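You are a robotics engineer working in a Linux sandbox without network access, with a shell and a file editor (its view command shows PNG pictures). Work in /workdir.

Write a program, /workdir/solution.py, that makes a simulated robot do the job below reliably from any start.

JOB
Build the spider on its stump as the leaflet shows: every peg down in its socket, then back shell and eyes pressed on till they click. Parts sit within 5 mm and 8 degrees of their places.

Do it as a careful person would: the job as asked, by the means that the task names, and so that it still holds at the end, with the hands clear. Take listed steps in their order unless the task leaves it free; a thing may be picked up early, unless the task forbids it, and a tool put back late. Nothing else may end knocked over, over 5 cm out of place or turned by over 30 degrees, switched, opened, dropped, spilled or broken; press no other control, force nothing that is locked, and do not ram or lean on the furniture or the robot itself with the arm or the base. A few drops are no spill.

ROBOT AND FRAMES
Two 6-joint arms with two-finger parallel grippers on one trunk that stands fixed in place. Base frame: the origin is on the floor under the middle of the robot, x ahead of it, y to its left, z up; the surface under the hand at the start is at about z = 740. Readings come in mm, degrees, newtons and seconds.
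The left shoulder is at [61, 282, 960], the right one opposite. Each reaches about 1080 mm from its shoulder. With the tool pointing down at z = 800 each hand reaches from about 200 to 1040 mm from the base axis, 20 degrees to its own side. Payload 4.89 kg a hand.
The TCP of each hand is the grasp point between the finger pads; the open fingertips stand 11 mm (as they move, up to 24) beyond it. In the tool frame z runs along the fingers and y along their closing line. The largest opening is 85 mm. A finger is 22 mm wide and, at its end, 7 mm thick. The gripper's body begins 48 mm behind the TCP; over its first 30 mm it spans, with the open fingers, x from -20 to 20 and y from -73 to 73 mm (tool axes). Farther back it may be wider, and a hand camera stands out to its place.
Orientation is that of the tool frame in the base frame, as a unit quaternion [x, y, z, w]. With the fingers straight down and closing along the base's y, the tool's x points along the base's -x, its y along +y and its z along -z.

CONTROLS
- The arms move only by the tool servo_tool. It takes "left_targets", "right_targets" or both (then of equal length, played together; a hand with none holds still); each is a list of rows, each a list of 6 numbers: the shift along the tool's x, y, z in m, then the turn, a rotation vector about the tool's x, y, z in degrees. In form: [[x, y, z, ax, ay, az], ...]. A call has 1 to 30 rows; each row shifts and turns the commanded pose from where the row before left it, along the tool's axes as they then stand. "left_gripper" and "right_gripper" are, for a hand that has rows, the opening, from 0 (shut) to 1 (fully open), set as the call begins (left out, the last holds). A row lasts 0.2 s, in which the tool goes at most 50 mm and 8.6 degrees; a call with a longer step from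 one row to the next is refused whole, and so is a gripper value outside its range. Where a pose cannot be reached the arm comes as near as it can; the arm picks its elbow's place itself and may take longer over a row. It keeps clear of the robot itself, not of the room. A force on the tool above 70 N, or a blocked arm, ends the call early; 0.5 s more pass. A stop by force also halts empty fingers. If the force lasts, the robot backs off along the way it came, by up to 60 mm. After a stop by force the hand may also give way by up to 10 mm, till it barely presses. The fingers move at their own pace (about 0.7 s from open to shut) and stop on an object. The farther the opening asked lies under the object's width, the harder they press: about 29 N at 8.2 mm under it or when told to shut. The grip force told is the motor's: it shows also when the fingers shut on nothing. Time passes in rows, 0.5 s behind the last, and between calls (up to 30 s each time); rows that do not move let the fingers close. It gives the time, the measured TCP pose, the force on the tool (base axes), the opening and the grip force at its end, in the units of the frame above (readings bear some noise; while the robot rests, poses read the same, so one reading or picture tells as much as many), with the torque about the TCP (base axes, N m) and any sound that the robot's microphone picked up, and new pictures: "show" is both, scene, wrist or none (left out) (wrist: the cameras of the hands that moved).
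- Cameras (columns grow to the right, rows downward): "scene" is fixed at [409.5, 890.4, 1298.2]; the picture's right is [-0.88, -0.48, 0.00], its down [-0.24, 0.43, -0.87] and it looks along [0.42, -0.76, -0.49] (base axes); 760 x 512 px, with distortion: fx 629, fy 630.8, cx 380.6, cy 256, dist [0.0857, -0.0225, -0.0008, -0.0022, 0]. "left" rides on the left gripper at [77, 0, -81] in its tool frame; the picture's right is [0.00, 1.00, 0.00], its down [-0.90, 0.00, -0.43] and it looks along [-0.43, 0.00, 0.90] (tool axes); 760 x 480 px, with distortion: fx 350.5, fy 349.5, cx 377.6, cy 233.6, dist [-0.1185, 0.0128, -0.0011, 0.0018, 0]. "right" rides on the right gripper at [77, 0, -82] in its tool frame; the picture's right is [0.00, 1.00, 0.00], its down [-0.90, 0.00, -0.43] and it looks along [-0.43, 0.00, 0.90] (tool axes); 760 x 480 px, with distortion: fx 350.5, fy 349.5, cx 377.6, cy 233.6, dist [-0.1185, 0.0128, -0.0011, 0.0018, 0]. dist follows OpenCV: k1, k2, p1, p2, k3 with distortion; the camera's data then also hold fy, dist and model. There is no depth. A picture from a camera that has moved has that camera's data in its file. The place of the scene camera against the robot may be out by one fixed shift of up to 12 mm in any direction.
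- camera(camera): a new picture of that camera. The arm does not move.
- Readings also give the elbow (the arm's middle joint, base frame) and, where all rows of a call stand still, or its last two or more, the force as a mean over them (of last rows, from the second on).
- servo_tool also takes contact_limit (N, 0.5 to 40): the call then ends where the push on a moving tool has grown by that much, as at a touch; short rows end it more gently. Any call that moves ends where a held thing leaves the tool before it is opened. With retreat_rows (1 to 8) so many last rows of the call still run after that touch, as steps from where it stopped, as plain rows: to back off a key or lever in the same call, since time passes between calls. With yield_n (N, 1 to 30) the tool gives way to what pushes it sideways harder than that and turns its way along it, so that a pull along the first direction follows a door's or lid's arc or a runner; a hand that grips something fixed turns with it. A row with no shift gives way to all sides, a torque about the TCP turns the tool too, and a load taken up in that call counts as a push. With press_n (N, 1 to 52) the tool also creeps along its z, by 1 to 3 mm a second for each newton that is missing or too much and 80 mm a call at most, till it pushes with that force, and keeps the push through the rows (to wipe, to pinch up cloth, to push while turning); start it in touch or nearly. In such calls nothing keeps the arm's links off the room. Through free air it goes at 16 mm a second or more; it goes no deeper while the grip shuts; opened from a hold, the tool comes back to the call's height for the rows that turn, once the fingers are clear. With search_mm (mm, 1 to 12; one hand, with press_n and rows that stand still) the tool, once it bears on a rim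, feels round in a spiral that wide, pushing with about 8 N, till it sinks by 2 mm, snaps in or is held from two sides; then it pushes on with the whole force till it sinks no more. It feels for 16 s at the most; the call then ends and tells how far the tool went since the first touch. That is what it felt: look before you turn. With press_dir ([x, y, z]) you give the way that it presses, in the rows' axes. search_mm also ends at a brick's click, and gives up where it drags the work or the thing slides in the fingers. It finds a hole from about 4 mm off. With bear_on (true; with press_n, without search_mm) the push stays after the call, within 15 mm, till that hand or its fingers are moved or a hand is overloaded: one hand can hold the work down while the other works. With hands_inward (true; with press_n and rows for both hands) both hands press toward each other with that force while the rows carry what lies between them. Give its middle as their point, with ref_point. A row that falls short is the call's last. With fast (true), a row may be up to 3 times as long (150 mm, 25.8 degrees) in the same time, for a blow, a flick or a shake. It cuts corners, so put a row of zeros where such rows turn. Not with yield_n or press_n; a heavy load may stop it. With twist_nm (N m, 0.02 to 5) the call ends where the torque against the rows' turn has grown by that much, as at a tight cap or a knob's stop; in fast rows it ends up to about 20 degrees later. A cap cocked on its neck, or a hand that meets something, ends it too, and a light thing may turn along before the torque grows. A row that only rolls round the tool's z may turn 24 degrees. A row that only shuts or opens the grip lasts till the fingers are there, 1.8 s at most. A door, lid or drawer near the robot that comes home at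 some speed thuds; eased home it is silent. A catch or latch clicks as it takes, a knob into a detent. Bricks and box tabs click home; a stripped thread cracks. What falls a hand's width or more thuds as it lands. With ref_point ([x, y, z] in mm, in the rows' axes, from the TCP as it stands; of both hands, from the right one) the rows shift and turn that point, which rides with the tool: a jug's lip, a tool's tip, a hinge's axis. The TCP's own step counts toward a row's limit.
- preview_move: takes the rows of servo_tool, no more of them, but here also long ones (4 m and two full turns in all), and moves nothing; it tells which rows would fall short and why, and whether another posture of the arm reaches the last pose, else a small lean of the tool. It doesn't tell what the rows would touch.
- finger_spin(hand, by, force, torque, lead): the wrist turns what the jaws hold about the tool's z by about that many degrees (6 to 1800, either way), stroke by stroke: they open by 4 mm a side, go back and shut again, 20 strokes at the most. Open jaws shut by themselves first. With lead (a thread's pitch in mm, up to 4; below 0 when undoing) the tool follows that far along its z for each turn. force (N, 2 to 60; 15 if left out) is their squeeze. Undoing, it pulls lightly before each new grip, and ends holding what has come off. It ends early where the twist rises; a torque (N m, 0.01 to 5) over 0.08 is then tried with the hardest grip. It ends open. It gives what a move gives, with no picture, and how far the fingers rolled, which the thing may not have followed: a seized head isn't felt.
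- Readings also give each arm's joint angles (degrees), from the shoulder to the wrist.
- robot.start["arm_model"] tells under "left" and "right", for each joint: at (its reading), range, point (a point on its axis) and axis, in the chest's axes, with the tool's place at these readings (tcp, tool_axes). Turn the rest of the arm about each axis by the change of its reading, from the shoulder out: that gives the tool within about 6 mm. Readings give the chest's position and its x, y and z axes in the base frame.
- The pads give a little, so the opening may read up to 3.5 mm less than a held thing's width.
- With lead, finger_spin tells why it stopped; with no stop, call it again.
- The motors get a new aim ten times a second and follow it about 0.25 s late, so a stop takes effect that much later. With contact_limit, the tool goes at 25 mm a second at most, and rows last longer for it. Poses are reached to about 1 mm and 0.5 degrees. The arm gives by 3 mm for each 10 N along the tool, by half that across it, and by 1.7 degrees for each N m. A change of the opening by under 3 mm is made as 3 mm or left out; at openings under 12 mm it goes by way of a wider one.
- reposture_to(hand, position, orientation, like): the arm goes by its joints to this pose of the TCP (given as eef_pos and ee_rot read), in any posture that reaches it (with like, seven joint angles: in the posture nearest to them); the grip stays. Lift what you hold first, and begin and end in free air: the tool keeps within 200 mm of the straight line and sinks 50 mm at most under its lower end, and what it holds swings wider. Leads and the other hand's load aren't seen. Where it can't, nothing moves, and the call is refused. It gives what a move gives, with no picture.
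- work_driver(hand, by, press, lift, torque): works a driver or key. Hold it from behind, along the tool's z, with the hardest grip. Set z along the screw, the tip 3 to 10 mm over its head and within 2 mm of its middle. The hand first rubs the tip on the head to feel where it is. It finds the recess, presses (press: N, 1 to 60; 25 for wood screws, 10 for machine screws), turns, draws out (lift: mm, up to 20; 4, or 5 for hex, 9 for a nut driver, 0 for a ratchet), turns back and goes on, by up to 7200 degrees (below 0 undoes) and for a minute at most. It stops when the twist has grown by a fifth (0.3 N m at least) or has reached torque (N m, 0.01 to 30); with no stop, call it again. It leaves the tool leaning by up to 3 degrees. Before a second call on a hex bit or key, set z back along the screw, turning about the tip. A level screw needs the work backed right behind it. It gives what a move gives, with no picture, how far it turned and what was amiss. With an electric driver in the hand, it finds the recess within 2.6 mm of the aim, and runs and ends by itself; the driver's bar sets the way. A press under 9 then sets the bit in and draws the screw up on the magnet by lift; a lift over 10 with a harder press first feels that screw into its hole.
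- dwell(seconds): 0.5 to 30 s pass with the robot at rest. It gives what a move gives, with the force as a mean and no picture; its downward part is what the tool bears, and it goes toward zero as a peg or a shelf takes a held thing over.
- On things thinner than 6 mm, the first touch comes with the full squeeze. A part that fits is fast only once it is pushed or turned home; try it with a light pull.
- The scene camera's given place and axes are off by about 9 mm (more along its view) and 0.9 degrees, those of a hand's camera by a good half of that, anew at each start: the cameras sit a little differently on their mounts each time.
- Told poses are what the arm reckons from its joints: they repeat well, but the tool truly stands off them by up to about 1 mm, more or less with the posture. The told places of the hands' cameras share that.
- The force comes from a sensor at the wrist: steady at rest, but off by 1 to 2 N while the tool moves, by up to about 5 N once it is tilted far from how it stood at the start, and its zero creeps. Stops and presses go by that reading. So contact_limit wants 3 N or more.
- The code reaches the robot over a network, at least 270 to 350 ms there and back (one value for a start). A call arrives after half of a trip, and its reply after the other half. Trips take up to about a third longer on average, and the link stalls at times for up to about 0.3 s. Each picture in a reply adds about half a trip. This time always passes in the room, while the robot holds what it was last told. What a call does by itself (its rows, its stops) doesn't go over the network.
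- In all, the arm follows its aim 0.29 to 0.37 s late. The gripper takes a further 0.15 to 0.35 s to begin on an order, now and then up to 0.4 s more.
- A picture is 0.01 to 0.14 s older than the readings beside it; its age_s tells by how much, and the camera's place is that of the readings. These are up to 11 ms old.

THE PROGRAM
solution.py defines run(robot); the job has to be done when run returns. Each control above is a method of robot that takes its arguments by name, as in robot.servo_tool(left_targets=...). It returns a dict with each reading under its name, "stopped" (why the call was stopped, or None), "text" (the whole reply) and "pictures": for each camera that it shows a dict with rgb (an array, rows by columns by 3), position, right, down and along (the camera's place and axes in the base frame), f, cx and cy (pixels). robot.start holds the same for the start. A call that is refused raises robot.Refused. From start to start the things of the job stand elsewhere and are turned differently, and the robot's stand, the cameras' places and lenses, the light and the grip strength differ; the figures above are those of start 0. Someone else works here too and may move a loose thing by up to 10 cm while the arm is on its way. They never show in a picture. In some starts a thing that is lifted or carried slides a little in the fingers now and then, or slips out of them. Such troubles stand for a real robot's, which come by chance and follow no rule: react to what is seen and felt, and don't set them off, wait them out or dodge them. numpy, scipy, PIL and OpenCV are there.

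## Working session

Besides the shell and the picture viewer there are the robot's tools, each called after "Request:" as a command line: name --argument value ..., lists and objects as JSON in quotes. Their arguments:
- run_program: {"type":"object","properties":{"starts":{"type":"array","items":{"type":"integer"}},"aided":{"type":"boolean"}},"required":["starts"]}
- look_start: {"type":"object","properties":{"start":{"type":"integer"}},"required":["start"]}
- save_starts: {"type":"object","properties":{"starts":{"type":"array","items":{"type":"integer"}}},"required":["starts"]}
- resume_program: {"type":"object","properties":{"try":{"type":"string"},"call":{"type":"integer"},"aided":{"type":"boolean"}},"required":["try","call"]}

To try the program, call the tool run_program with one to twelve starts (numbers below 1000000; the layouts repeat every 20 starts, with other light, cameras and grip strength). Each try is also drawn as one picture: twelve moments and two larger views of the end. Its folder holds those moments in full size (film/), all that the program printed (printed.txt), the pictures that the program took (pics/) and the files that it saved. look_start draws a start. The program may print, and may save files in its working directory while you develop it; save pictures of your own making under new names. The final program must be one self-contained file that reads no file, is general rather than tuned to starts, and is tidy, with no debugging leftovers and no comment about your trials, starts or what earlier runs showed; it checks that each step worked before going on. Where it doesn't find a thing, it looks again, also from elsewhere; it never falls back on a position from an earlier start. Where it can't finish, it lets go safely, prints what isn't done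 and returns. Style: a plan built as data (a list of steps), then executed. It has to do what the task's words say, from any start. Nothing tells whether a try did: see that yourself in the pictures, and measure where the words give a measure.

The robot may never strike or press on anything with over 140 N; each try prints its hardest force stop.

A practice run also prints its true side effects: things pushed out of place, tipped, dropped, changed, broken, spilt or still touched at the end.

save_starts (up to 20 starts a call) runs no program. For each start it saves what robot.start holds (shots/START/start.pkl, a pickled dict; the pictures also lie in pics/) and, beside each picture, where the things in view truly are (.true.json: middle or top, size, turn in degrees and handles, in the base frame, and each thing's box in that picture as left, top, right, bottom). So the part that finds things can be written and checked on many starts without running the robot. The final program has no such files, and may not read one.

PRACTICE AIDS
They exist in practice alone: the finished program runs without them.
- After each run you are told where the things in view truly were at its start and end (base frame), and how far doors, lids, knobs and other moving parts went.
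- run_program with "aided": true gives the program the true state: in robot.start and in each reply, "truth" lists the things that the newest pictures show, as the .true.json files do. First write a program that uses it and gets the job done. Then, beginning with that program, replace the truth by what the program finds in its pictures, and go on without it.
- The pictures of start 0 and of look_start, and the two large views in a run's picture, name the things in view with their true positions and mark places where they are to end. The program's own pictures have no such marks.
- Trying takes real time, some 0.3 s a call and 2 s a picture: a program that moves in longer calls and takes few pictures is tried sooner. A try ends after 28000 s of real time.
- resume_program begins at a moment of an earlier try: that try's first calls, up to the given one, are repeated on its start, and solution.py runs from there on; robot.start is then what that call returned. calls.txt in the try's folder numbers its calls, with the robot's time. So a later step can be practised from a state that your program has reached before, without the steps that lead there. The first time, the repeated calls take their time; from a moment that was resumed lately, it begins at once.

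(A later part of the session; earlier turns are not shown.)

View /workdir/tmp/sv0.jpg

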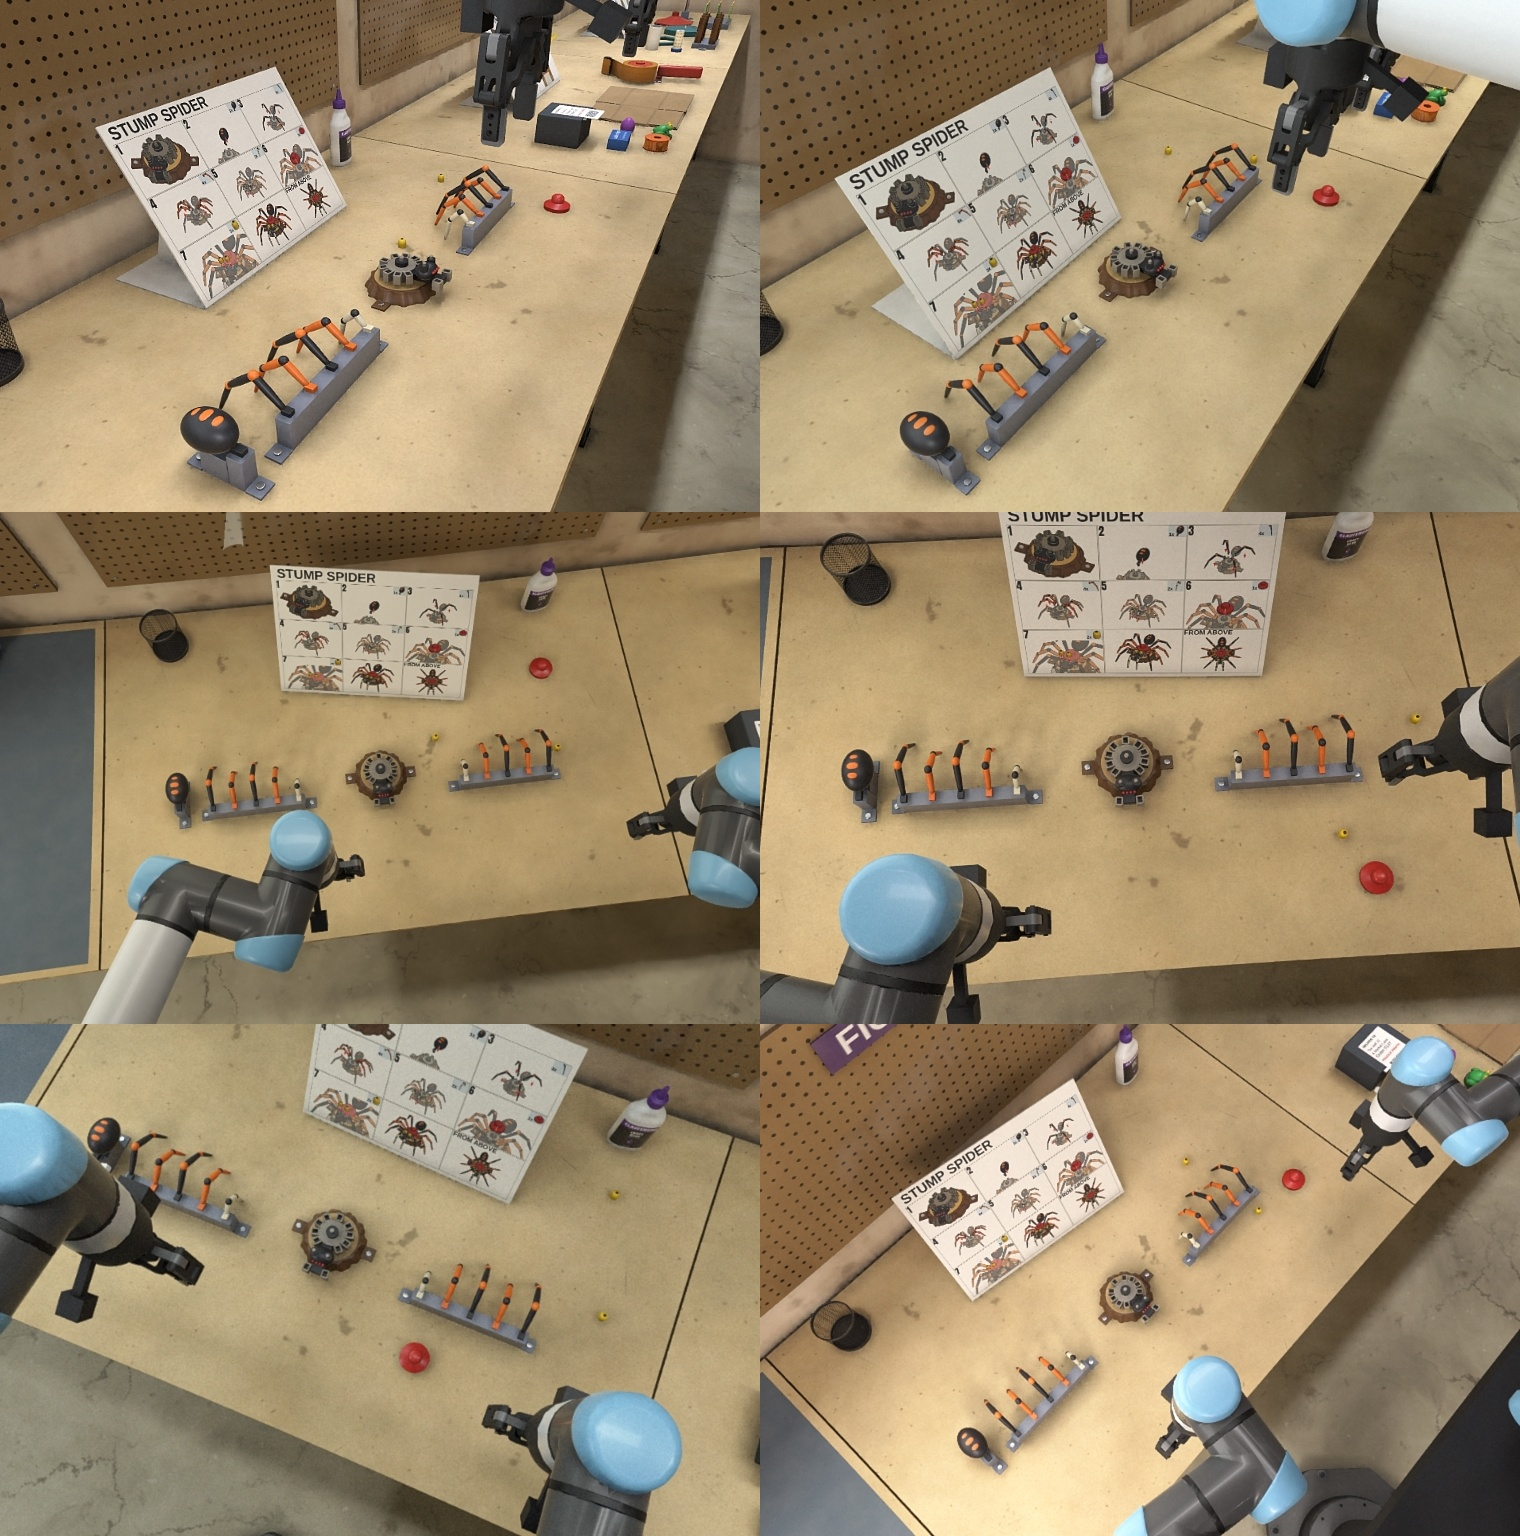

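View /workdir/tmp/sv6.jpg

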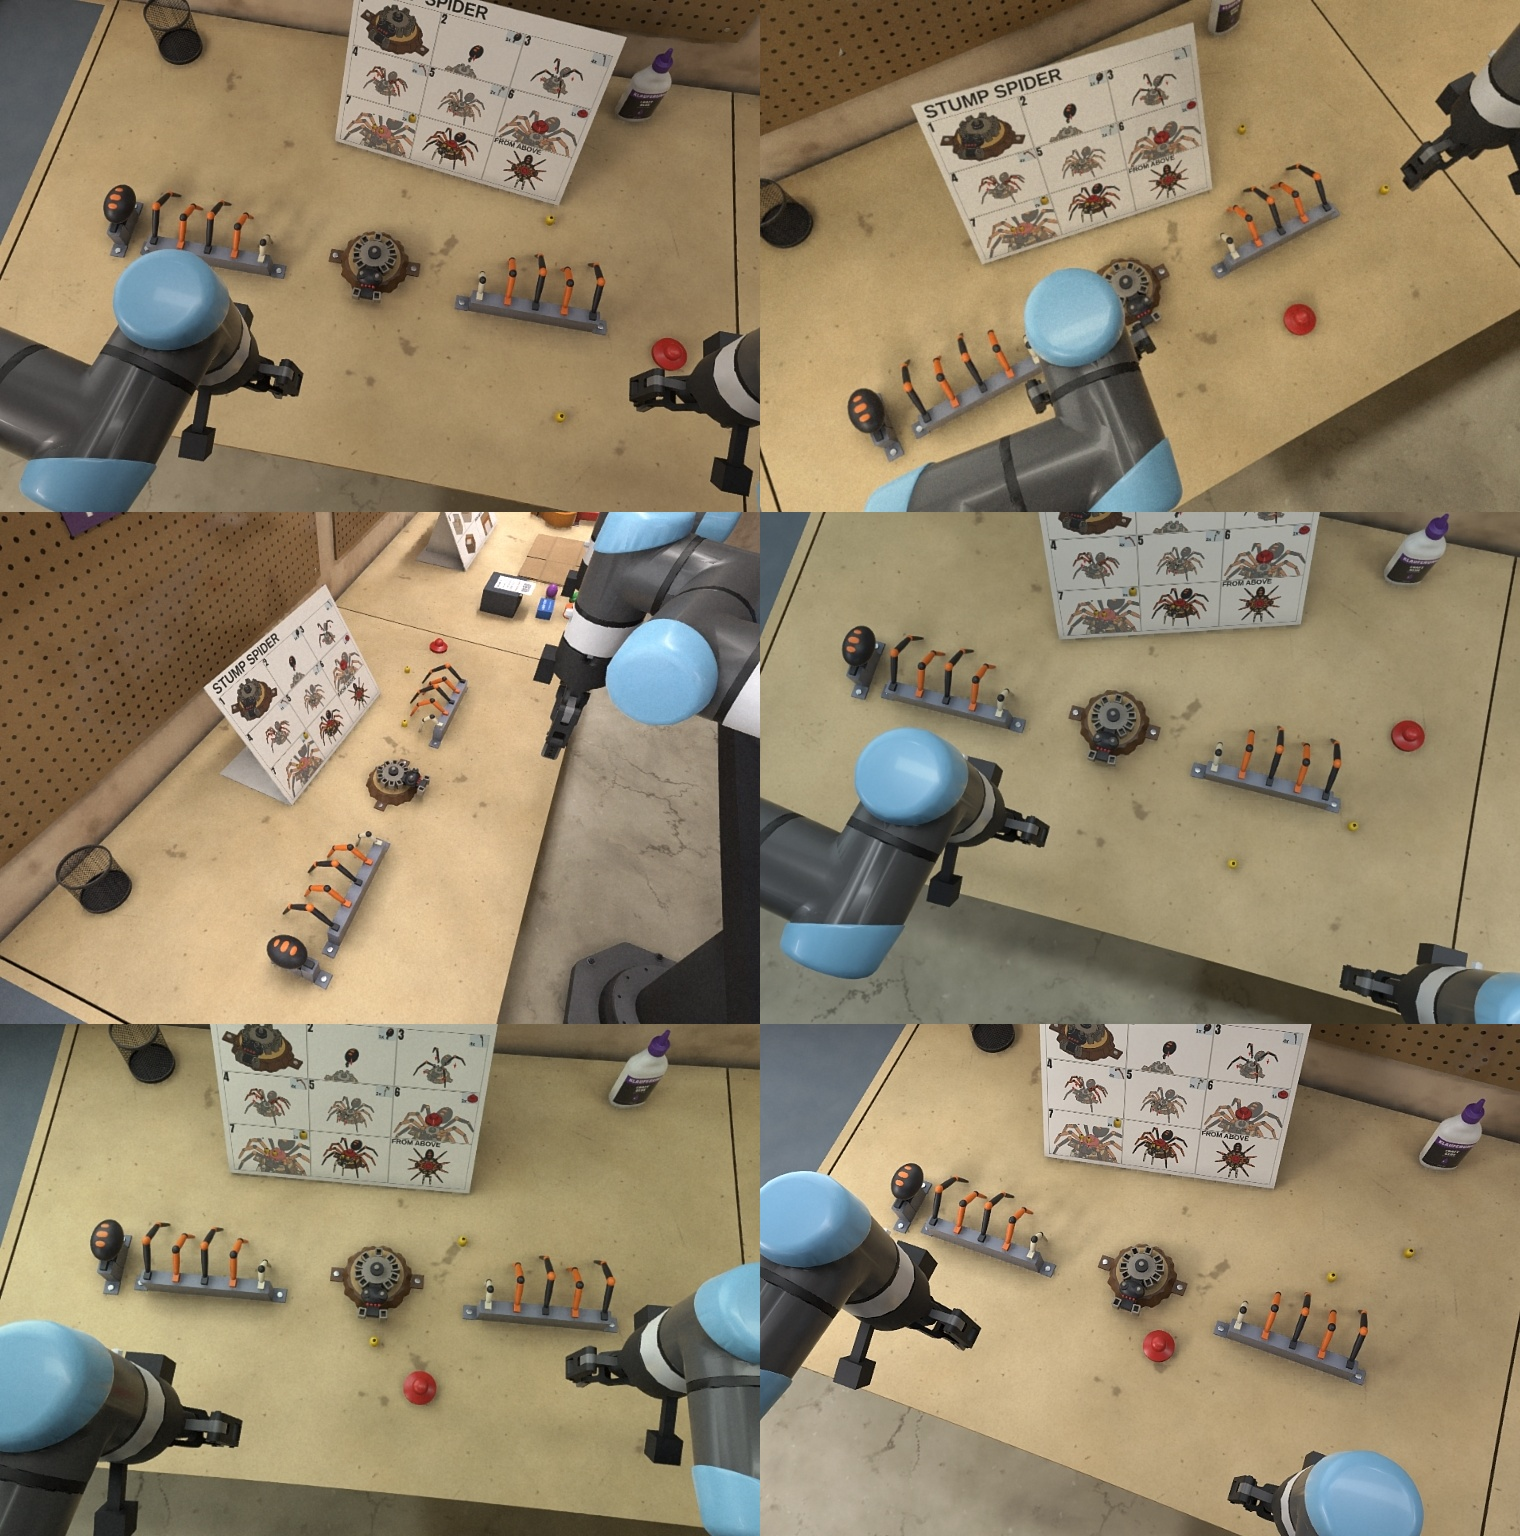

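```bash
cd /workdir; cat > lib0.py <<'E'
import numpy as np, pickle
from scipy.spatial.transform import Rotation as Rot
DOWN=np.diag([-1.,1.,-1.])
def Rz(a): return Rot.from_euler('z',a,degrees=True).as_matrix()
def Ry(a): return Rot.from_euler('y',a,degrees=True).as_matrix()
def Rx(a): return Rot.from_euler('x',a,degrees=True).as_matrix()
class Rig:
    def __init__(s,robot):
        s.r=robot; s.last=robot.start; s.log=[]
    def pose(s,h):
        return np.array(s.last[h+'_eef_pos'],float),Rot.from_quat(s.last[h+'_ee_rot']).as_matrix()
    def rows(s,p0,R0,p1,R1,step=40,turn=8):
        rv=Rot.from_matrix(R0.T@R1).as_rotvec(degrees=True)
        n=int(max(1,np.ceil(np.linalg.norm(p1-p0)/step),np.ceil(np.linalg.norm(rv)/turn)))
        out=[];R=R0
        for i in range(n):
            out.append(list(R.T@(p1-p0)/n/1000)+list(rv/n))
            R=R@Rot.from_rotvec(rv/n,degrees=True).as_matrix()
        return out
    def servo(s,h,rows,**kw):
        if 'grip' in kw: kw[h+'_gripper']=kw.pop('grip')
        s.last=s.r.servo_tool(**{h+'_targets':[[float(v) for v in r] for r in rows]},**kw)
        return s.last
    def move(s,h,p,R=None,step=40,**kw):
        p0,R0=s.pose(h)
        if R is None:R=R0
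        rows=s.rows(p0,R0,np.array(p,float),R,step)
        while len(rows)>30:
            s.servo(h,rows[:30]);rows=rows[30:]
        r=s.servo(h,rows,**kw)
        p1,R1=s.pose(h)
        print(h,'err',np.round(p1-p,1),np.round(Rot.from_matrix(R1@R.T).as_rotvec(degrees=True),2),r['stopped'],r[h+'_contact_force'],r[h+'_width'],r['time_s'],r[h+'_joint angles'])
        return r
    def snap(s,h,tag):
        r=s.r.camera(camera=h)
        s.log.append((tag,h,r['pictures'][h],s.pose(h)))
        return r
    def save(s,n='log.pkl'): pickle.dump(s.log,open(n,'wb'))
    def lookat(s,h,target,dist,yaw=0,pitch=0):
        R=Rz(yaw)@Ry(-pitch)@DOWN
        cam=np.array([77,0,-81.5]);al=np.array([-0.43,0,0.903])
        p=np.array(target,float)-R@(cam+al*dist)
        return p,R
E
cat lib0.py > solution.py; cat >> solution.py <<'E'
def run(robot):
    g=Rig(robot)
    Y=126
    for t in robot.start['truth']: print(t)
    h='left'
    # leaflet
    g.move(h,[750,250,1000],Ry(-30)@DOWN); r=g.snap(h,'leaf0'); print(r['text']); print(r.get('truth'))
    g.move(h,[880,160,960],Ry(-30)@DOWN); g.snap(h,'leaf1')
    g.move(h,[920,160,900],Ry(-30)@DOWN); g.snap(h,'leaf2')
    g.move(h,[920,90,900],Ry(-30)@DOWN); g.snap(h,'leaf3')
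    g.move(h,[900,90,870],Ry(-30)@DOWN); g.snap(h,'leaf4')
    g.move(h,[800,126,920],DOWN); g.snap(h,'st0')
    g.move(h,[820,126,860],DOWN); g.snap(h,'st1')
    g.move(h,[830,126,830],DOWN); g.snap(h,'st2')
    g.move(h,[800,126,840],Ry(25)@DOWN); g.snap(h,'st3')
    g.move(h,[760,126,820],Ry(-25)@DOWN); g.snap(h,'st4')
    g.move(h,[820,126,880],DOWN)
    g.move(h,[820,396,880],DOWN); g.snap(h,'rack0')
    g.move(h,[820,556,880],DOWN); g.snap(h,'abd0')
    g.move(h,[820,556,880],Rz(-90)@DOWN); g.snap(h,'abd1')
    g.move(h,[820,640,830],Rz(-90)@Ry(-35)@DOWN); g.snap(h,'abd2')
    g.move(h,[820,640,900],Rz(-90)@DOWN)
    g.move(h,[820,260,900],Rz(90)@DOWN); g.snap(h,'rack1')
    g.move(h,[820,260,850],Rz(90)@Ry(-35)@DOWN); g.snap(h,'rack2')
    g.move(h,[700,300,1000],DOWN)
    h='right'
    g.move(h,[700,-291,820],DOWN); g.snap(h,'shell0')
    g.move(h,[660,-291,790],Ry(-35)@DOWN); g.snap(h,'shell1')
    g.move(h,[700,-306,900],DOWN)
    g.move(h,[953,-306,900],DOWN)
    g.move(h,[953,-306,790],DOWN); g.snap(h,'eye0')
    g.move(h,[953,-306,900],DOWN)
    g.save()
E
```

```text
(no output)
```

Request:
run_program --starts '[0]' --aided true

```text
start 0: the program ran to its end; ended at 68 s after 44 calls; force stops 0; side effects: none; picture: runs/003_start0/film.png
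truly, at the start (base frame, mm): long spider leg middle [832.0, 396.0, 783.0], turned 0.0 degrees; long spider leg middle [832.0, 486.0, 783.0], turned 0.0 degrees; long spider leg middle [832.0, -144.0, 783.0], turned 0.0 degrees; long spider leg middle [832.0, -234.0, 783.0], turned 0.0 degrees; short spider leg middle [823.0, 351.0, 779.0], turned 0.0 degrees; short spider leg middle [823.0, 441.0, 779.0], turned 0.0 degrees; short spider leg middle [823.0, -99.0, 779.0], turned 0.0 degrees; short spider leg middle [823.0, -189.0, 779.0], turned 0.0 degrees; spider feeler middle [803.0, 306.0, 775.0], turned 0.0 degrees; spider feeler middle [803.0, -54.0, 775.0], turned 0.0 degrees; spider abdomen middle [824.0, 556.0, 794.0], turned 0.0 degrees; back shell middle [688.0, -291.0, 755.0], turned -36.0 degrees; spider eye middle [953.0, -306.0, 748.0], turned -24.0 degrees; spider eye middle [887.0, 5.0, 748.0], turned -48.0 degrees
truly, at the end (base frame, mm): long spider leg middle [832.0, 396.0, 783.0], turned 0.0 degrees; long spider leg middle [832.0, 486.0, 783.0], turned 0.0 degrees; long spider leg middle [832.0, -144.0, 783.0], turned 0.0 degrees; long spider leg middle [832.0, -234.0, 783.0], turned 0.0 degrees; short spider leg middle [823.0, 351.0, 779.0], turned 0.0 degrees; short spider leg middle [823.0, 441.0, 779.0], turned 0.0 degrees; short spider leg middle [823.0, -99.0, 779.0], turned 0.0 degrees; short spider leg middle [823.0, -189.0, 779.0], turned 0.0 degrees; spider feeler middle [803.0, 306.0, 775.0], turned 0.0 degrees; spider feeler middle [803.0, -54.0, 775.0], turned 0.0 degrees; spider abdomen middle [824.0, 556.0, 794.0], turned 0.0 degrees; back shell middle [688.0, -291.0, 755.0], turned -36.0 degrees; spider eye middle [953.0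, -306.0, 748.0], turned -24.0 degrees; spider eye middle [887.0, 5.0, 748.0], turned -48.0 degrees; glue bottle middle [1210.0, -294.0, 827.0], turned -80.0 degrees; label feeder middle [791.0, -708.0, 777.0], turned -90.0 degrees
.13  0.25] None [1.6, -0.5, 0.4] 85.3 10.4 [14.9, 53.9, 0.0, 63.2, 146.4, 97.5, 13.2]
left err [0.  0.8 0.1] [ 0.11  0.   -0.34] None [0.3, 0.1, 0.0] 85.3 12.8 [12.0, 45.7, 0.0, 58.2, 103.9, 90.1, 11.7]
left err [ 0.2 -0.5 -0.3] [0.11 0.34 0.23] None [0.1, 0.2, 0.3] 85.3 14.8 [11.7, 51.5, 0.0, 56.6, 107.9, 90.1, 11.9]
left err [ 0.1 -0.1 -0.2] [-0.34  0.   -0.34] None [-0.2, -0.1, 0.4] 85.3 16.5 [11.5, 54.3, 0.0, 56.0, 110.3, 89.7, 11.2]
left err [ 0.1 -0.4 -0.3] [ 0.14 -0.29  0.09] None [0.2, 0.5, -0.8] 85.3 19.1 [10.7, 69.5, 0.0, 21.6, 66.8, 85.7, 9.9]
left err [-0.4  0.2  0.7] [-0.02  0.07  0.11] None [1.1, -0.1, 0.4] 85.3 22.1 [14.6, 41.9, 0.0, 93.0, 159.1, 96.2, 13.4]
left err [-0.3 -0.1 -0.6] [ 0.11 -0.11  0.11] None [-0.1, -0.2, -0.1] 85.3 24.4 [11.7, 50.3, 0.0, 56.1, 106.5, 90.1, 11.8]
left err [0.4 0.3 0.3] [ 0.   -0.23  0.11] None [-0.1, -0.2, -0.2] 85.3 26.9 [-8.4, 42.4, 0.0, 70.4, 113.1, 89.9, -8.3]
left err [ 0.8  0.1 -0.4] [-0.23  0.23  0.11] None [0.1, 0.1, 0.1] 85.3 29.3 [-20.2, 44.3, 0.0, 66.9, 111.0, 89.8, -20.1]
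left err [-0.2 -0.7 -0.6] [ 0.32  0.16 -0.49] None [-0.2, 0.2, 0.0] 85.3 33.3 [-20.0, 44.1, 0.0, 67.3, 111.3, 90.3, -110.5]
left err [-0.2  0.1 -0.7] [-0.31 -0.03  0.18] None [1.9, 0.7, -0.6] 85.3 36.9 [-34.6, 58.5, 0.0, 49.0, 85.8, 61.4, -130.0]
left err [-0.3  0.1  0.3] [0.16 0.   0.16] None [-0.4, 0.3, 0.3] 85.3 40.5 [-25.9, 45.8, 0.0, 61.2, 107.0, 90.2, -115.7]
left err [-1.1  0.3  0.2] [ 0.    0.16 -0.16] None [-0.1, 0.3, 0.1] 85.3 47.0 [1.9, 43.5, 0.0, 65.2, 108.7, 90.0, 91.7]
left err [-0.3 -1.   0.6] [-0.2  -0.43  0.03] None [-0.5, -0.7, 0.1] 85.3 49.5 [12.1, 53.7, 0.0, 58.6, 104.4, 124.0, 104.6]
left err [1.7 0.1 0.2] [ 0.23  0.23 -0.23] None [0.0, 0.1, -0.1] 85.3 53.5 [-1.1, 22.6, 0.0, 83.6, 106.1, 90.2, -1.3]
right err [-0.7 -0.4 -0.6] [-0.11  0.23  0.  ] None [0.8, -0.7, -0.2] 85.3 56.0 [-0.5, 33.9, 0.0, 95.8, 129.5, 90.1, -0.4]
right err [0.2 0.  0.8] [ 0.   -0.17  0.  ] None [1.1, -0.9, -1.1] 85.3 58.6 [-0.6, 36.3, 0.0, 125.0, 196.5, 89.7, -0.5]
right err [0.3 0.1 0.2] [ 0.11 -0.23 -0.11] None [0.2, 0.3, 0.5] 85.3 61.2 [-1.8, 27.4, 0.0, 92.5, 120.0, 89.9, -1.8]
right err [-0.9  0.5 -0.6] [ 0.    0.   -0.11] None [-0.1, -0.1, 0.0] 85.3 63.7 [-1.2, 69.8, 0.0, 15.2, 85.0, 90.0, -1.2]
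right err [ 0.3  0.  -0.5] [0.   0.23 0.46] None [0.0, -0.2, 0.2] 85.3 65.3 [-1.3, 71.9, 0.0, 26.9, 98.6, 90.0, -1.7]
right err [ 0.  -0.6 -0.2] [ 0.    0.   -0.23] None [0.1, -0.5, 0.2] 85.3 67.5 [-1.3, 70.2, 0.0, 14.2, 84.5, 90.0, -1.1]
```

```bash
cd /workdir; ls -la runs/003_start0 runs/003_start0/pics; head -c 6000 runs/003_start0/printed.txt | tail -c 3500; cat runs/003_start0/calls.txt | head -20
```

```text
runs/003_start0:
total 21968
drwxr-xr-x 4 agent agent     4096 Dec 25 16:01 .
drwxr-xr-x 4 agent agent     4096 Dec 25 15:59 ..
-rw-r--r-- 1 agent agent      831 Jan  1  1970 calls.txt
drwxr-xr-x 2 agent agent     4096 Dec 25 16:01 film
-rw-r--r-- 1 agent agent  1653976 Jan  1  1970 film.png
-rw-r--r-- 1 agent agent 20805948 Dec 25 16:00 log.pkl
drwxr-xr-x 2 agent agent     4096 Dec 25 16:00 pics
-rw-r--r-- 1 agent agent     6992 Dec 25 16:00 printed.txt
-rw-r--r-- 1 agent agent     3445 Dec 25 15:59 solution.py

runs/003_start0/pics:
total 9856
drwxr-xr-x 2 agent agent   4096 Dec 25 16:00 .
drwxr-xr-x 4 agent agent   4096 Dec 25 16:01 ..
-rw-r--r-- 1 agent agent    271 Jan  1  1970 000_left.json
-rw-r--r-- 1 agent agent 464340 Jan  1  1970 000_left.png
-rw-r--r-- 1 agent agent    271 Jan  1  1970 000_right.json
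-rw-r--r-- 1 agent agent 422690 Jan  1  1970 000_right.png
-rw-r--r-- 1 agent agent    277 Jan  1  1970 000_scene.json
-rw-r--r-- 1 agent agent 616020 Jan  1  1970 000_scene.png
-rw-r--r-- 1 agent agent    272 Jan  1  1970 002_left.json
-rw-r--r-- 1 agent agent 508134 Jan  1  1970 002_left.png
-rw-r--r-- 1 agent agent    272 Jan  1  1970 004_left.json
-rw-r--r-- 1 agent agent 473910 Jan  1  1970 004_left.png
-rw-r--r-- 1 agent agent    271 Jan  1  1970 007_left.json
-rw-r--r-- 1 agent agent 467221 Jan  1  1970 007_left.png
-rw-r--r-- 1 agent agent    271 Jan  1  1970 009_left.json
-rw-r--r-- 1 agent agent 468353 Jan  1  1970 009_left.png
-rw-r--r-- 1 agent agent    270 Jan  1  1970 011_left.json
-rw-r--r-- 1 agent agent 463691 Jan  1  1970 011_left.png
-rw-r--r-- 1 agent agent    272 Jan  1  1970 014_left.json
-rw-r--r-- 1 agent agent 466258 Jan  1  1970 014_left.png
-rw-r--r-- 1 agent agent    270 Jan  1  1970 016_left.json
-rw-r--r-- 1 agent agent 443260 Jan  1  1970 016_left.png
-rw-r--r-- 1 agent agent    273 Jan  1  1970 018_left.json
-rw-r--r-- 1 agent agent 435603 Jan  1  1970 018_left.png
-rw-r--r-- 1 agent agent    271 Jan  1  1970 021_left.json
-rw-r--r-- 1 agent agent 421963 Jan  1  1970 021_left.png
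-rw-r--r-- 1 agent agent    272 Jan  1  1970 023_left.json
-rw-r--r-- 1 agent agent 452351 Jan  1  1970 023_left.png
-rw-r--r-- 1 agent agent    271 Jan  1  1970 027_left.json
-rw-r--r-- 1 agent agent 451581 Jan  1  1970 027_left.png
-rw-r--r-- 1 agent agent    270 Jan  1  1970 029_left.json
-rw-r--r-- 1 agent agent 432022 Jan  1  1970 029_left.png
-rw-r--r-- 1 agent agent    276 Jan  1  1970 032_left.json
-rw-r--r-- 1 agent agent 431247 Jan  1  1970 032_left.png
-rw-r--r-- 1 agent agent    271 Jan  1  1970 035_left.json
-rw-r--r-- 1 agent agent 432324 Jan  1  1970 035_left.png
-rw-r--r-- 1 agent agent    269 Jan  1  1970 039_left.json
-rw-r--r-- 1 agent agent 458687 Jan  1  1970 039_left.png
-rw-r--r-- 1 agent agent    273 Jan  1  1970 041_left.json
-rw-r--r-- 1 agent agent 462065 Jan  1  1970 041_left.png
-rw-r--r-- 1 agent agent    270 Jan  1  1970 045_right.json
-rw-r--r-- 1 agent agent 388419 Jan  1  1970 045_right.png
-rw-r--r-- 1 agent agent    268 Jan  1  1970 048_right.json
-rw-r--r-- 1 agent agent 393268 Jan  1  1970 048_right.png
-rw-r--r-- 1 agent agent    272 Jan  1  1970 053_right.json
-rw-r--r-- 1 agent agent 385252 Jan  1  1970 053_right.png
': 1, 'foot_top_z': [740.0, 826.0]}, {'name': 'long spider leg', 'centre': [832.0, -234.0, 783.0], 'size': [117.0, 11.0, 84.0], 'yaw': 0.0, 'tilt': 1, 'foot_top_z': [740.0, 826.0]}, {'name': 'short spider leg', 'centre': [823.0, 351.0, 779.0], 'size': [99.0, 11.0, 76.0], 'yaw': 0.0, 'tilt': 1, 'foot_top_z': [740.0, 818.0]}, {'name': 'short spider leg', 'centre': [823.0, 441.0, 779.0], 'size': [99.0, 11.0, 76.0], 'yaw': 0.0, 'tilt': 1, 'foot_top_z': [740.0, 818.0]}, {'name': 'short spider leg', 'centre': [823.0, -99.0, 779.0], 'size': [99.0, 11.0, 76.0], 'yaw': 0.0, 'tilt': 1, 'foot_top_z': [740.0, 818.0]}, {'name': 'short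 spider leg', 'centre': [823.0, -189.0, 779.0], 'size': [99.0, 11.0, 76.0], 'yaw': 0.0, 'tilt': 1, 'foot_top_z': [740.0, 818.0]}, {'name': 'spider feeler', 'centre': [803.0, 306.0, 775.0], 'size': [59.0, 10.0, 68.0], 'yaw': 0.0, 'tilt': 2, 'foot_top_z': [740.0, 810.0]}, {'name': 'spider feeler', 'centre': [803.0, -54.0, 775.0], 'size': [59.0, 10.0, 68.0], 'yaw': 0.0, 'tilt': 2, 'foot_top_z': [740.0, 810.0]}, {'name': 'spider abdomen', 'centre': [824.0, 556.0, 794.0], 'size': [82.0, 48.0, 48.0], 'yaw': 0.0, 'tilt': 0, 'foot_top_z': [770.0, 818.0]}, {'name': 'back shell', 'centre': [688.0, -291.0, 755.0], 'size': [52.0, 52.0, 30.0], 'yaw': -36.0, 'tilt': 0, 'foot_top_z': [740.0, 769.0]}, {'name': 'spider eye', 'centre': [953.0, -306.0, 748.0], 'size': [15.0, 15.0, 16.0], 'yaw': -24.0, 'tilt': 0, 'foot_top_z': [740.0, 756.0]}, {'name': 'spider eye', 'centre': [887.0, 5.0, 748.0], 'size': [15.0, 15.0, 16.0], 'yaw': -48.0, 'tilt': 0, 'foot_top_z': [740.0, 756.0]}]
left err [ 0.6 -0.6  0.6] [-0.03 -0.02  0.11] None [0.8, -0.1, 0.5] 85.3 4.5 [10.1, 42.4, 0.0, 70.6, 142.6, 95.1, 8.9]
left err [ 0.1  0.6 -0.4] [-0.14 -0.13  0.08] None [1.6, -0.6, 0.9] 85.3 6.5 [9.5, 51.0, 0.0, 64.4, 145.1, 94.7, 8.3]
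left err [-0.1 -0.7 -0.4] [ 0.06 -0.02 -0.22] None [1.3, -0.4, 0.8] 85.3 8.6 [14.6, 54.7, 0.0, 57.1, 141.0, 97.2, 12.5]
left err [0.3 0.6 0.7] [ 0.05 -0.13  0.25] None [1.6, -0.5, 0.4] 85.3 10.4 [14.9, 53.9, 0.0, 63.2, 146.4, 97.5, 13.2]
left err [0.  0.8 0.1] [ 0.11  0.   -0.34] None [0.3, 0.1, 0.0] 85.3 12.8 [12.0, 45.7, 0.0, 58.2, 103.9, 90.1, 11.7]
left err [ 0.2 -0.5 -0.3] [0.11 0.34 0.23] None [0.1, 0.2, 0.3] 85.3 14.8 [11.7, 51.5, 0.0, 56.6, 107.9, 90.1, 11.9]
left err [ 0.1 -0.1 -0.2] [-0.34  0.   -0.34] None [-0.2, -0.1, 0.4] 85.3 16.5 [11.5, 54.3, 0.0, 56.0, 110.3, 89.7, 11.2]
left err [ 0.1 -0.4 -0.3] [ 0.14 -0.29  0.09] None [0.2, 0.5, -0.8] 85.3 19.1 [10.7, 69.5, 0.0, 21.6, 66.8, 85.7, 9.9]
left err [-0.4  0.2  0.7] [-0.02  0.07  0.11] None [1.1, -0.1, 0.4] 85.3 22.1 [14.6, 41.9, 0.0, 93.0, 159.1, 96.2, 13.4]
left err [-0.3 -0.1 -0.6] [ 0.11 -0.11  0.11] None [-0.1, -0.2, -0.1] 85.3 24.4 [11.7, 50.3, 0.0, 56.1, 106.5, 90.1, 11.8]
left err [0.4 0.3 0.3] [ 0.   -0.23  0.11] None [-0.1, -0.2, -0.2] 85.3 26.9 [-8.4, 42.4, 0.0, 70.4, 113.1, 89.9, -8.3]
left err [ 0.8  0.1 -0.4] [-0.23  0.23  0.11] None [0.1, 0.1, 0.1] 85.3 29.3 [-20.2, 44.3, 0.0, 66.9, 111.0, 89.8, -20.1]
left err [-0.2 -0.7 -0.6] [ 0.32  0.16 -0.49] None [-0.2, 0.2, 0.0] 85.3 33.3 [-20.0, 44.1, 0.0, 67.3, 111.3, 90.3, -110.5]
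left err [-0.2  0.1 -0.7] [-0.31 -0.03  0.18] None [1.9, 0.7, -0.6] 85.3 36.9 [-34.6, 58.5, 0.0, 49.0, 85.8, 61.4, -130.0]
left err [-0.3  0.1  0.3] [0.16 0.   0.16] None [-0.4, 0.3, 0.3] 85.3 40.5 [-25.9, 45.8, 0.0, 61.2, 107.0, 90.2, -115.7]
left err [-1.1  0.3  0.2] [ 0.    0.16 -0.16] None [-0.1, 0.3, 0.1] 85.3 47.0 [1.9, 43.5, 0.01 1.9 s servo_tool
2 2.2 s camera
3 4.5 s servo_tool
4 4.8 s camera
5 6.5 s servo_tool
6 6.9 s camera
7 8.6 s servo_tool
8 9.0 s camera
9 10.4 s servo_tool
10 10.8 s camera
11 12.8 s servo_tool
12 13.2 s camera
13 14.8 s servo_tool
14 15.2 s camera
15 16.5 s servo_tool
16 16.9 s camera
17 19.1 s servo_tool
18 19.4 s camera
19 22.1 s servo_tool
20 22.5 s camera
```

```bash
cd /workdir; cat > show.py <<'E'
import pickle,sys,cv2,numpy as np
def load(run): return {t:(h,p,pose) for t,h,p,pose in pickle.load(open(f'runs/{run}/log.pkl','rb'))}
if __name__=='__main__':
    L=load(sys.argv[1]); tags=sys.argv[2:]
    ims=[]
    for t in tags:
        im=L[t][1]['rgb'][::-1,::-1,::-1].copy(); cv2.putText(im,t,(5,470),0,0.7,(0,255,0),2); ims.append(im)
    if len(ims)%2: ims.append(ims[0]*0)
    cv2.imwrite('tmp/s.jpg',np.vstack([np.hstack(ims[i:i+2]) for i in range(0,len(ims),2)]),[1,92])
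E
python3 show.py 003_start0 leaf1 leaf2 leaf3 leaf4
```

```text
(no output)
```

View /workdir/tmp/s.jpg

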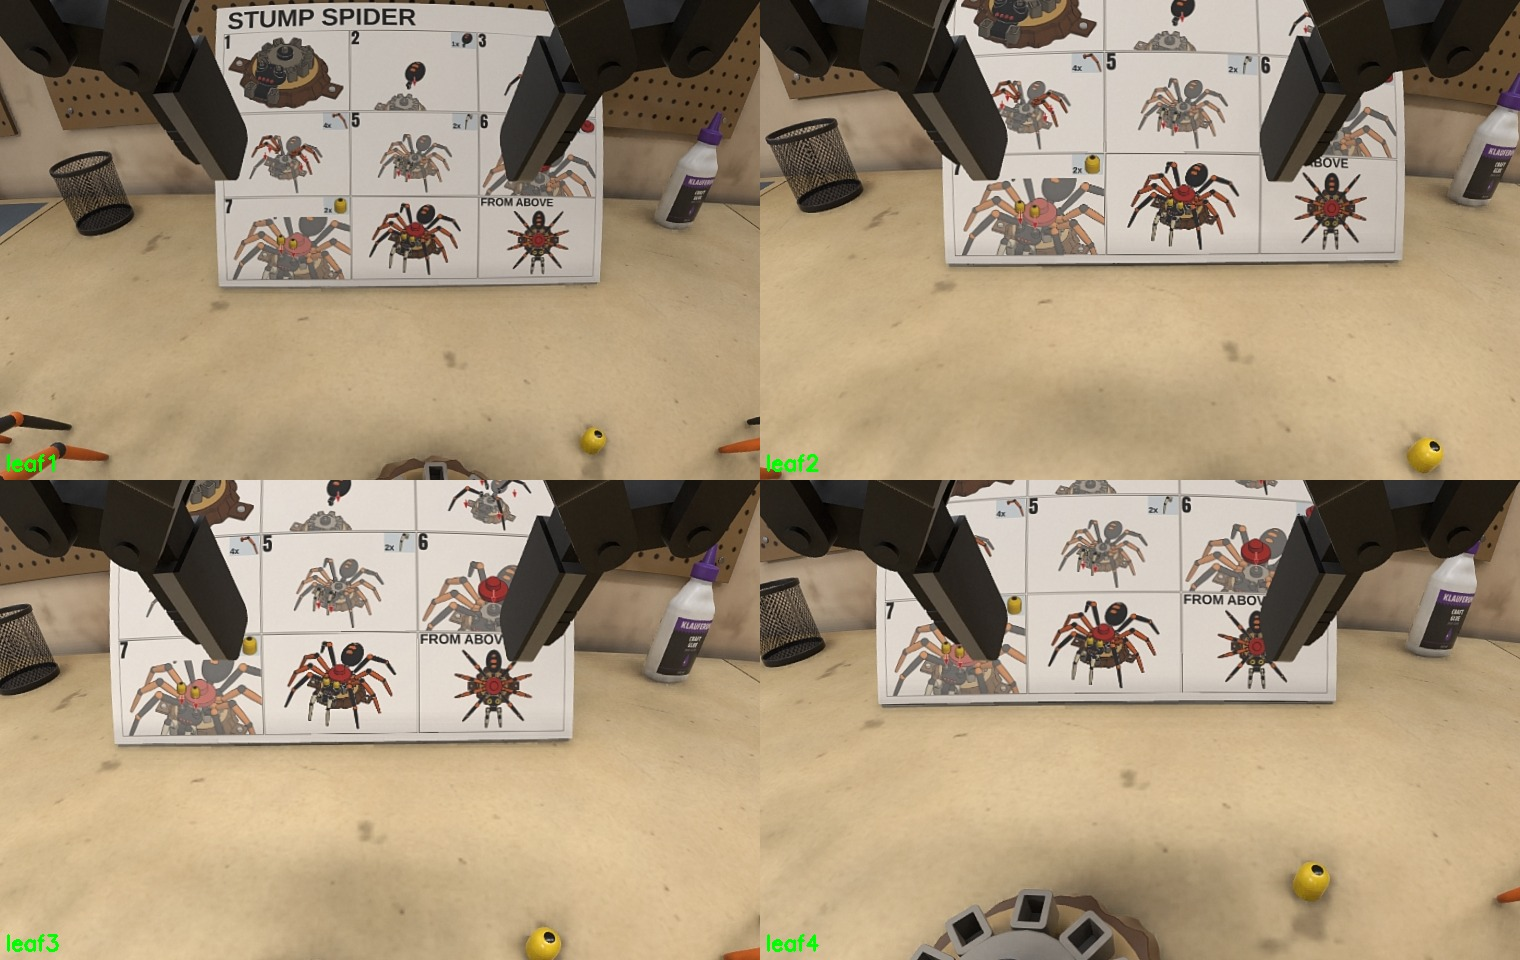

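```bash
cd /workdir; python3 show.py 003_start0 st0 st1 st2 st3 st4 rack0; python3 - <<'E'
from show import *
L=load('003_start0')
def crop(t,x0,y0,x1,y1,k): 
    im=L[t][1]['rgb'][::-1,::-1,::-1]
    return cv2.resize(im[y0:y1,x0:x1],None,fx=k,fy=k,interpolation=cv2.INTER_CUBIC)
a=crop('leaf3',420,150,580,270,4.5);b=crop('leaf3',115,150,275,270,4.5);c=crop('leaf4',265,105,425,225,4.5);d=crop('leaf2',190,45,350,165,4.5)
cv2.imwrite('tmp/z.jpg',np.vstack([np.hstack([a,b]),np.hstack([c,d])]),[1,92])
E
```

```text
(no output)
```

View /workdir/tmp/s.jpg

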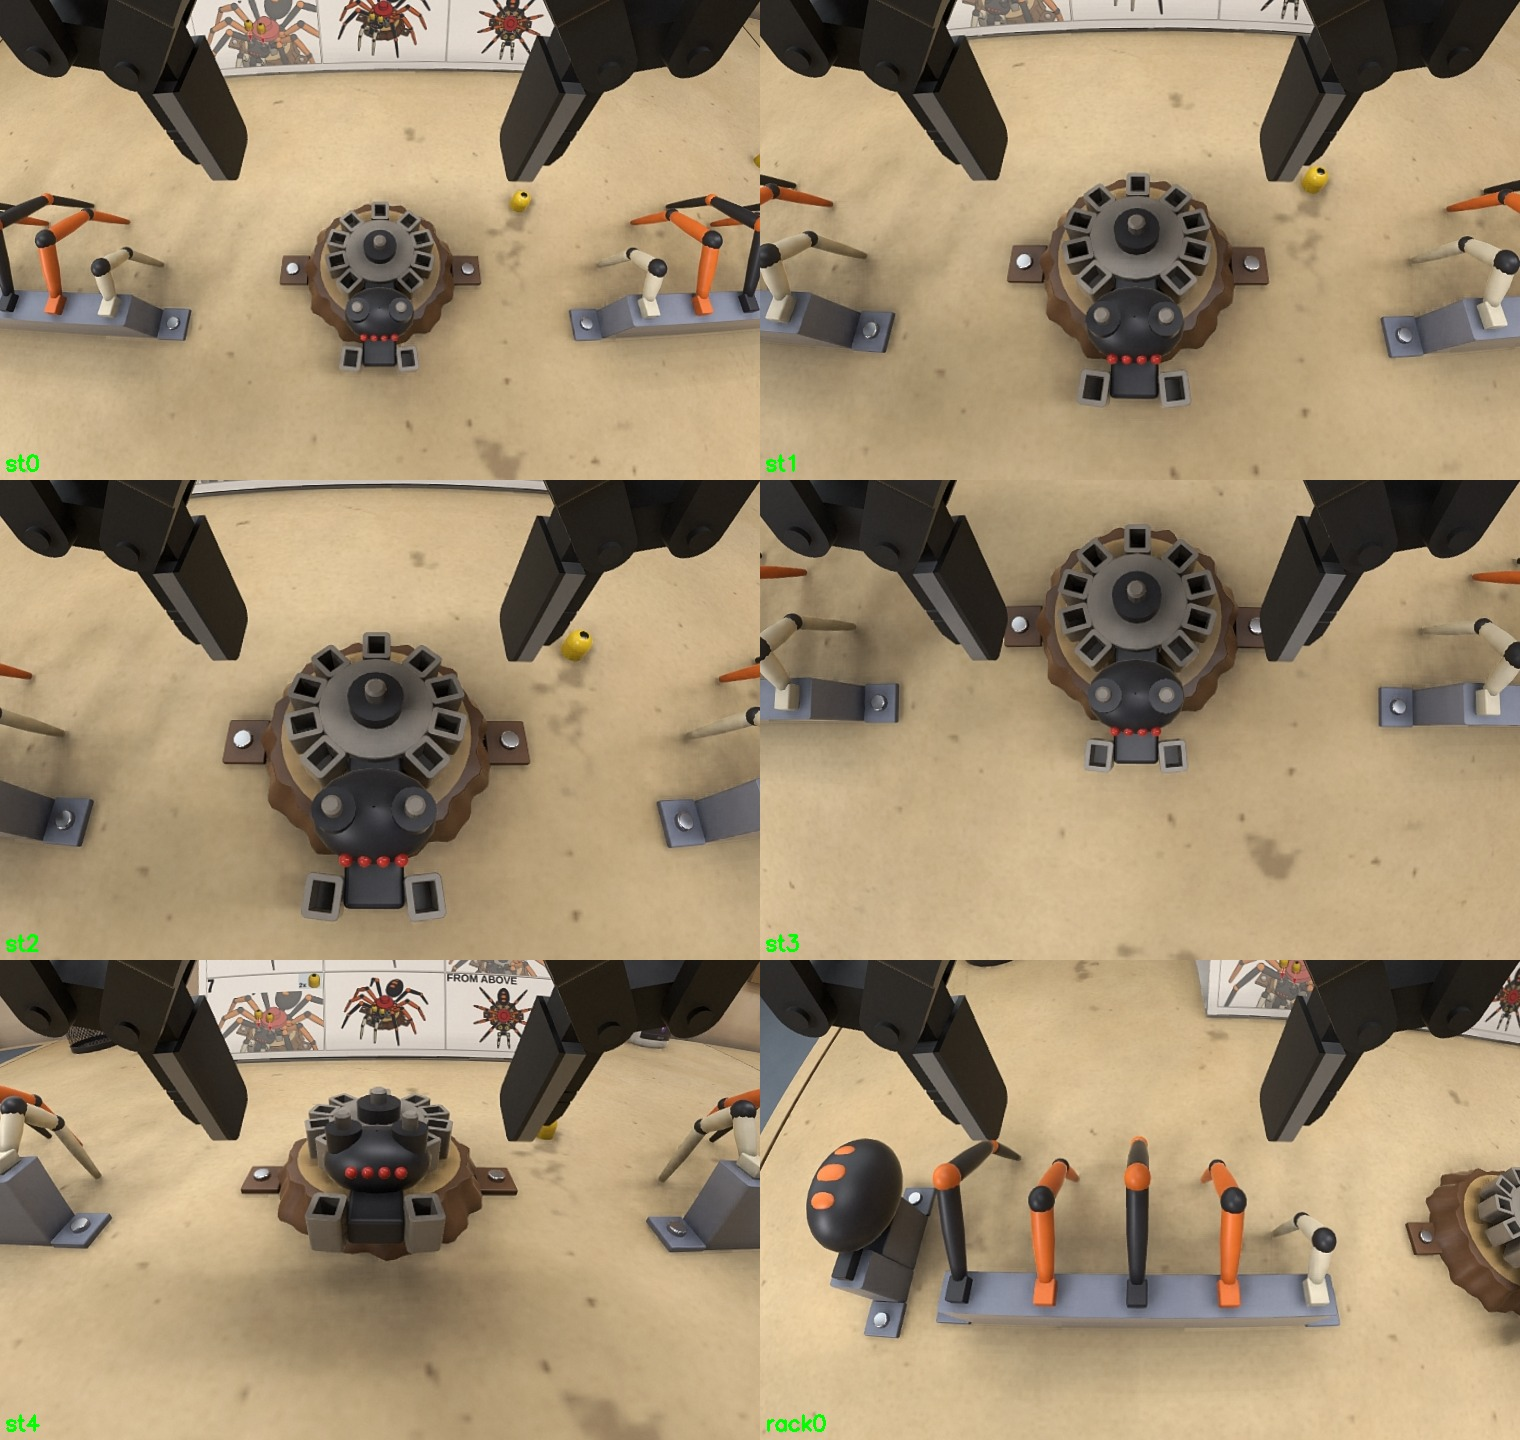

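View /workdir/tmp/z.jpg

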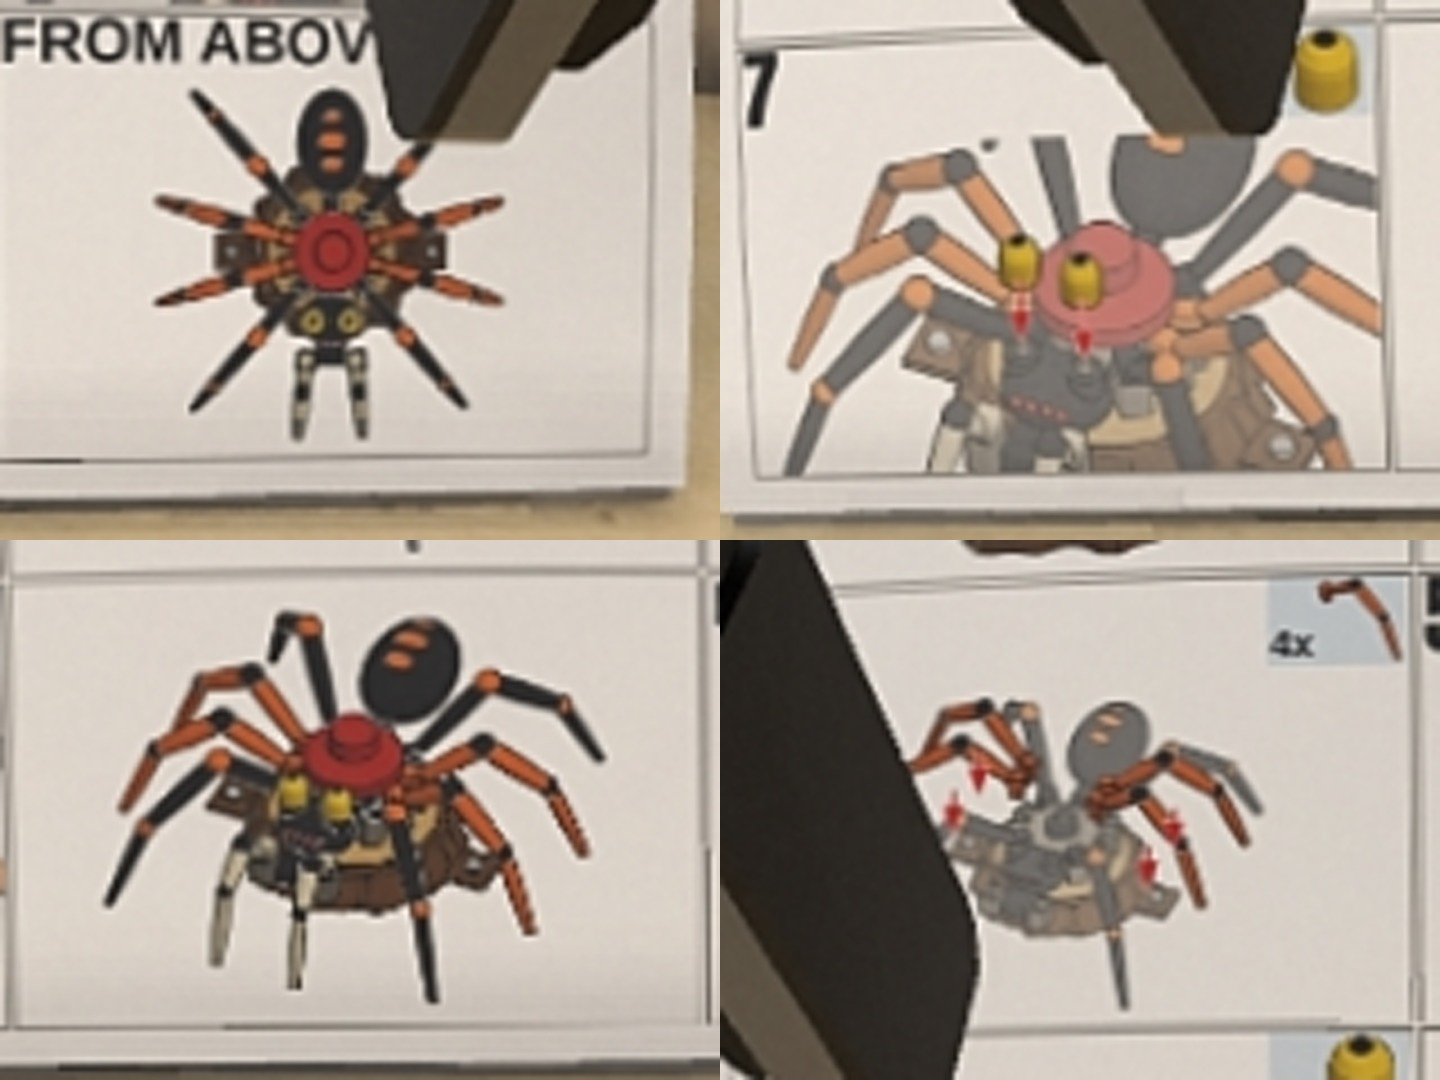

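```bash
cd /workdir; python3 show.py 003_start0 abd1 abd2 rack1 rack2 shell1 eye0
```

```text
(no output)
```

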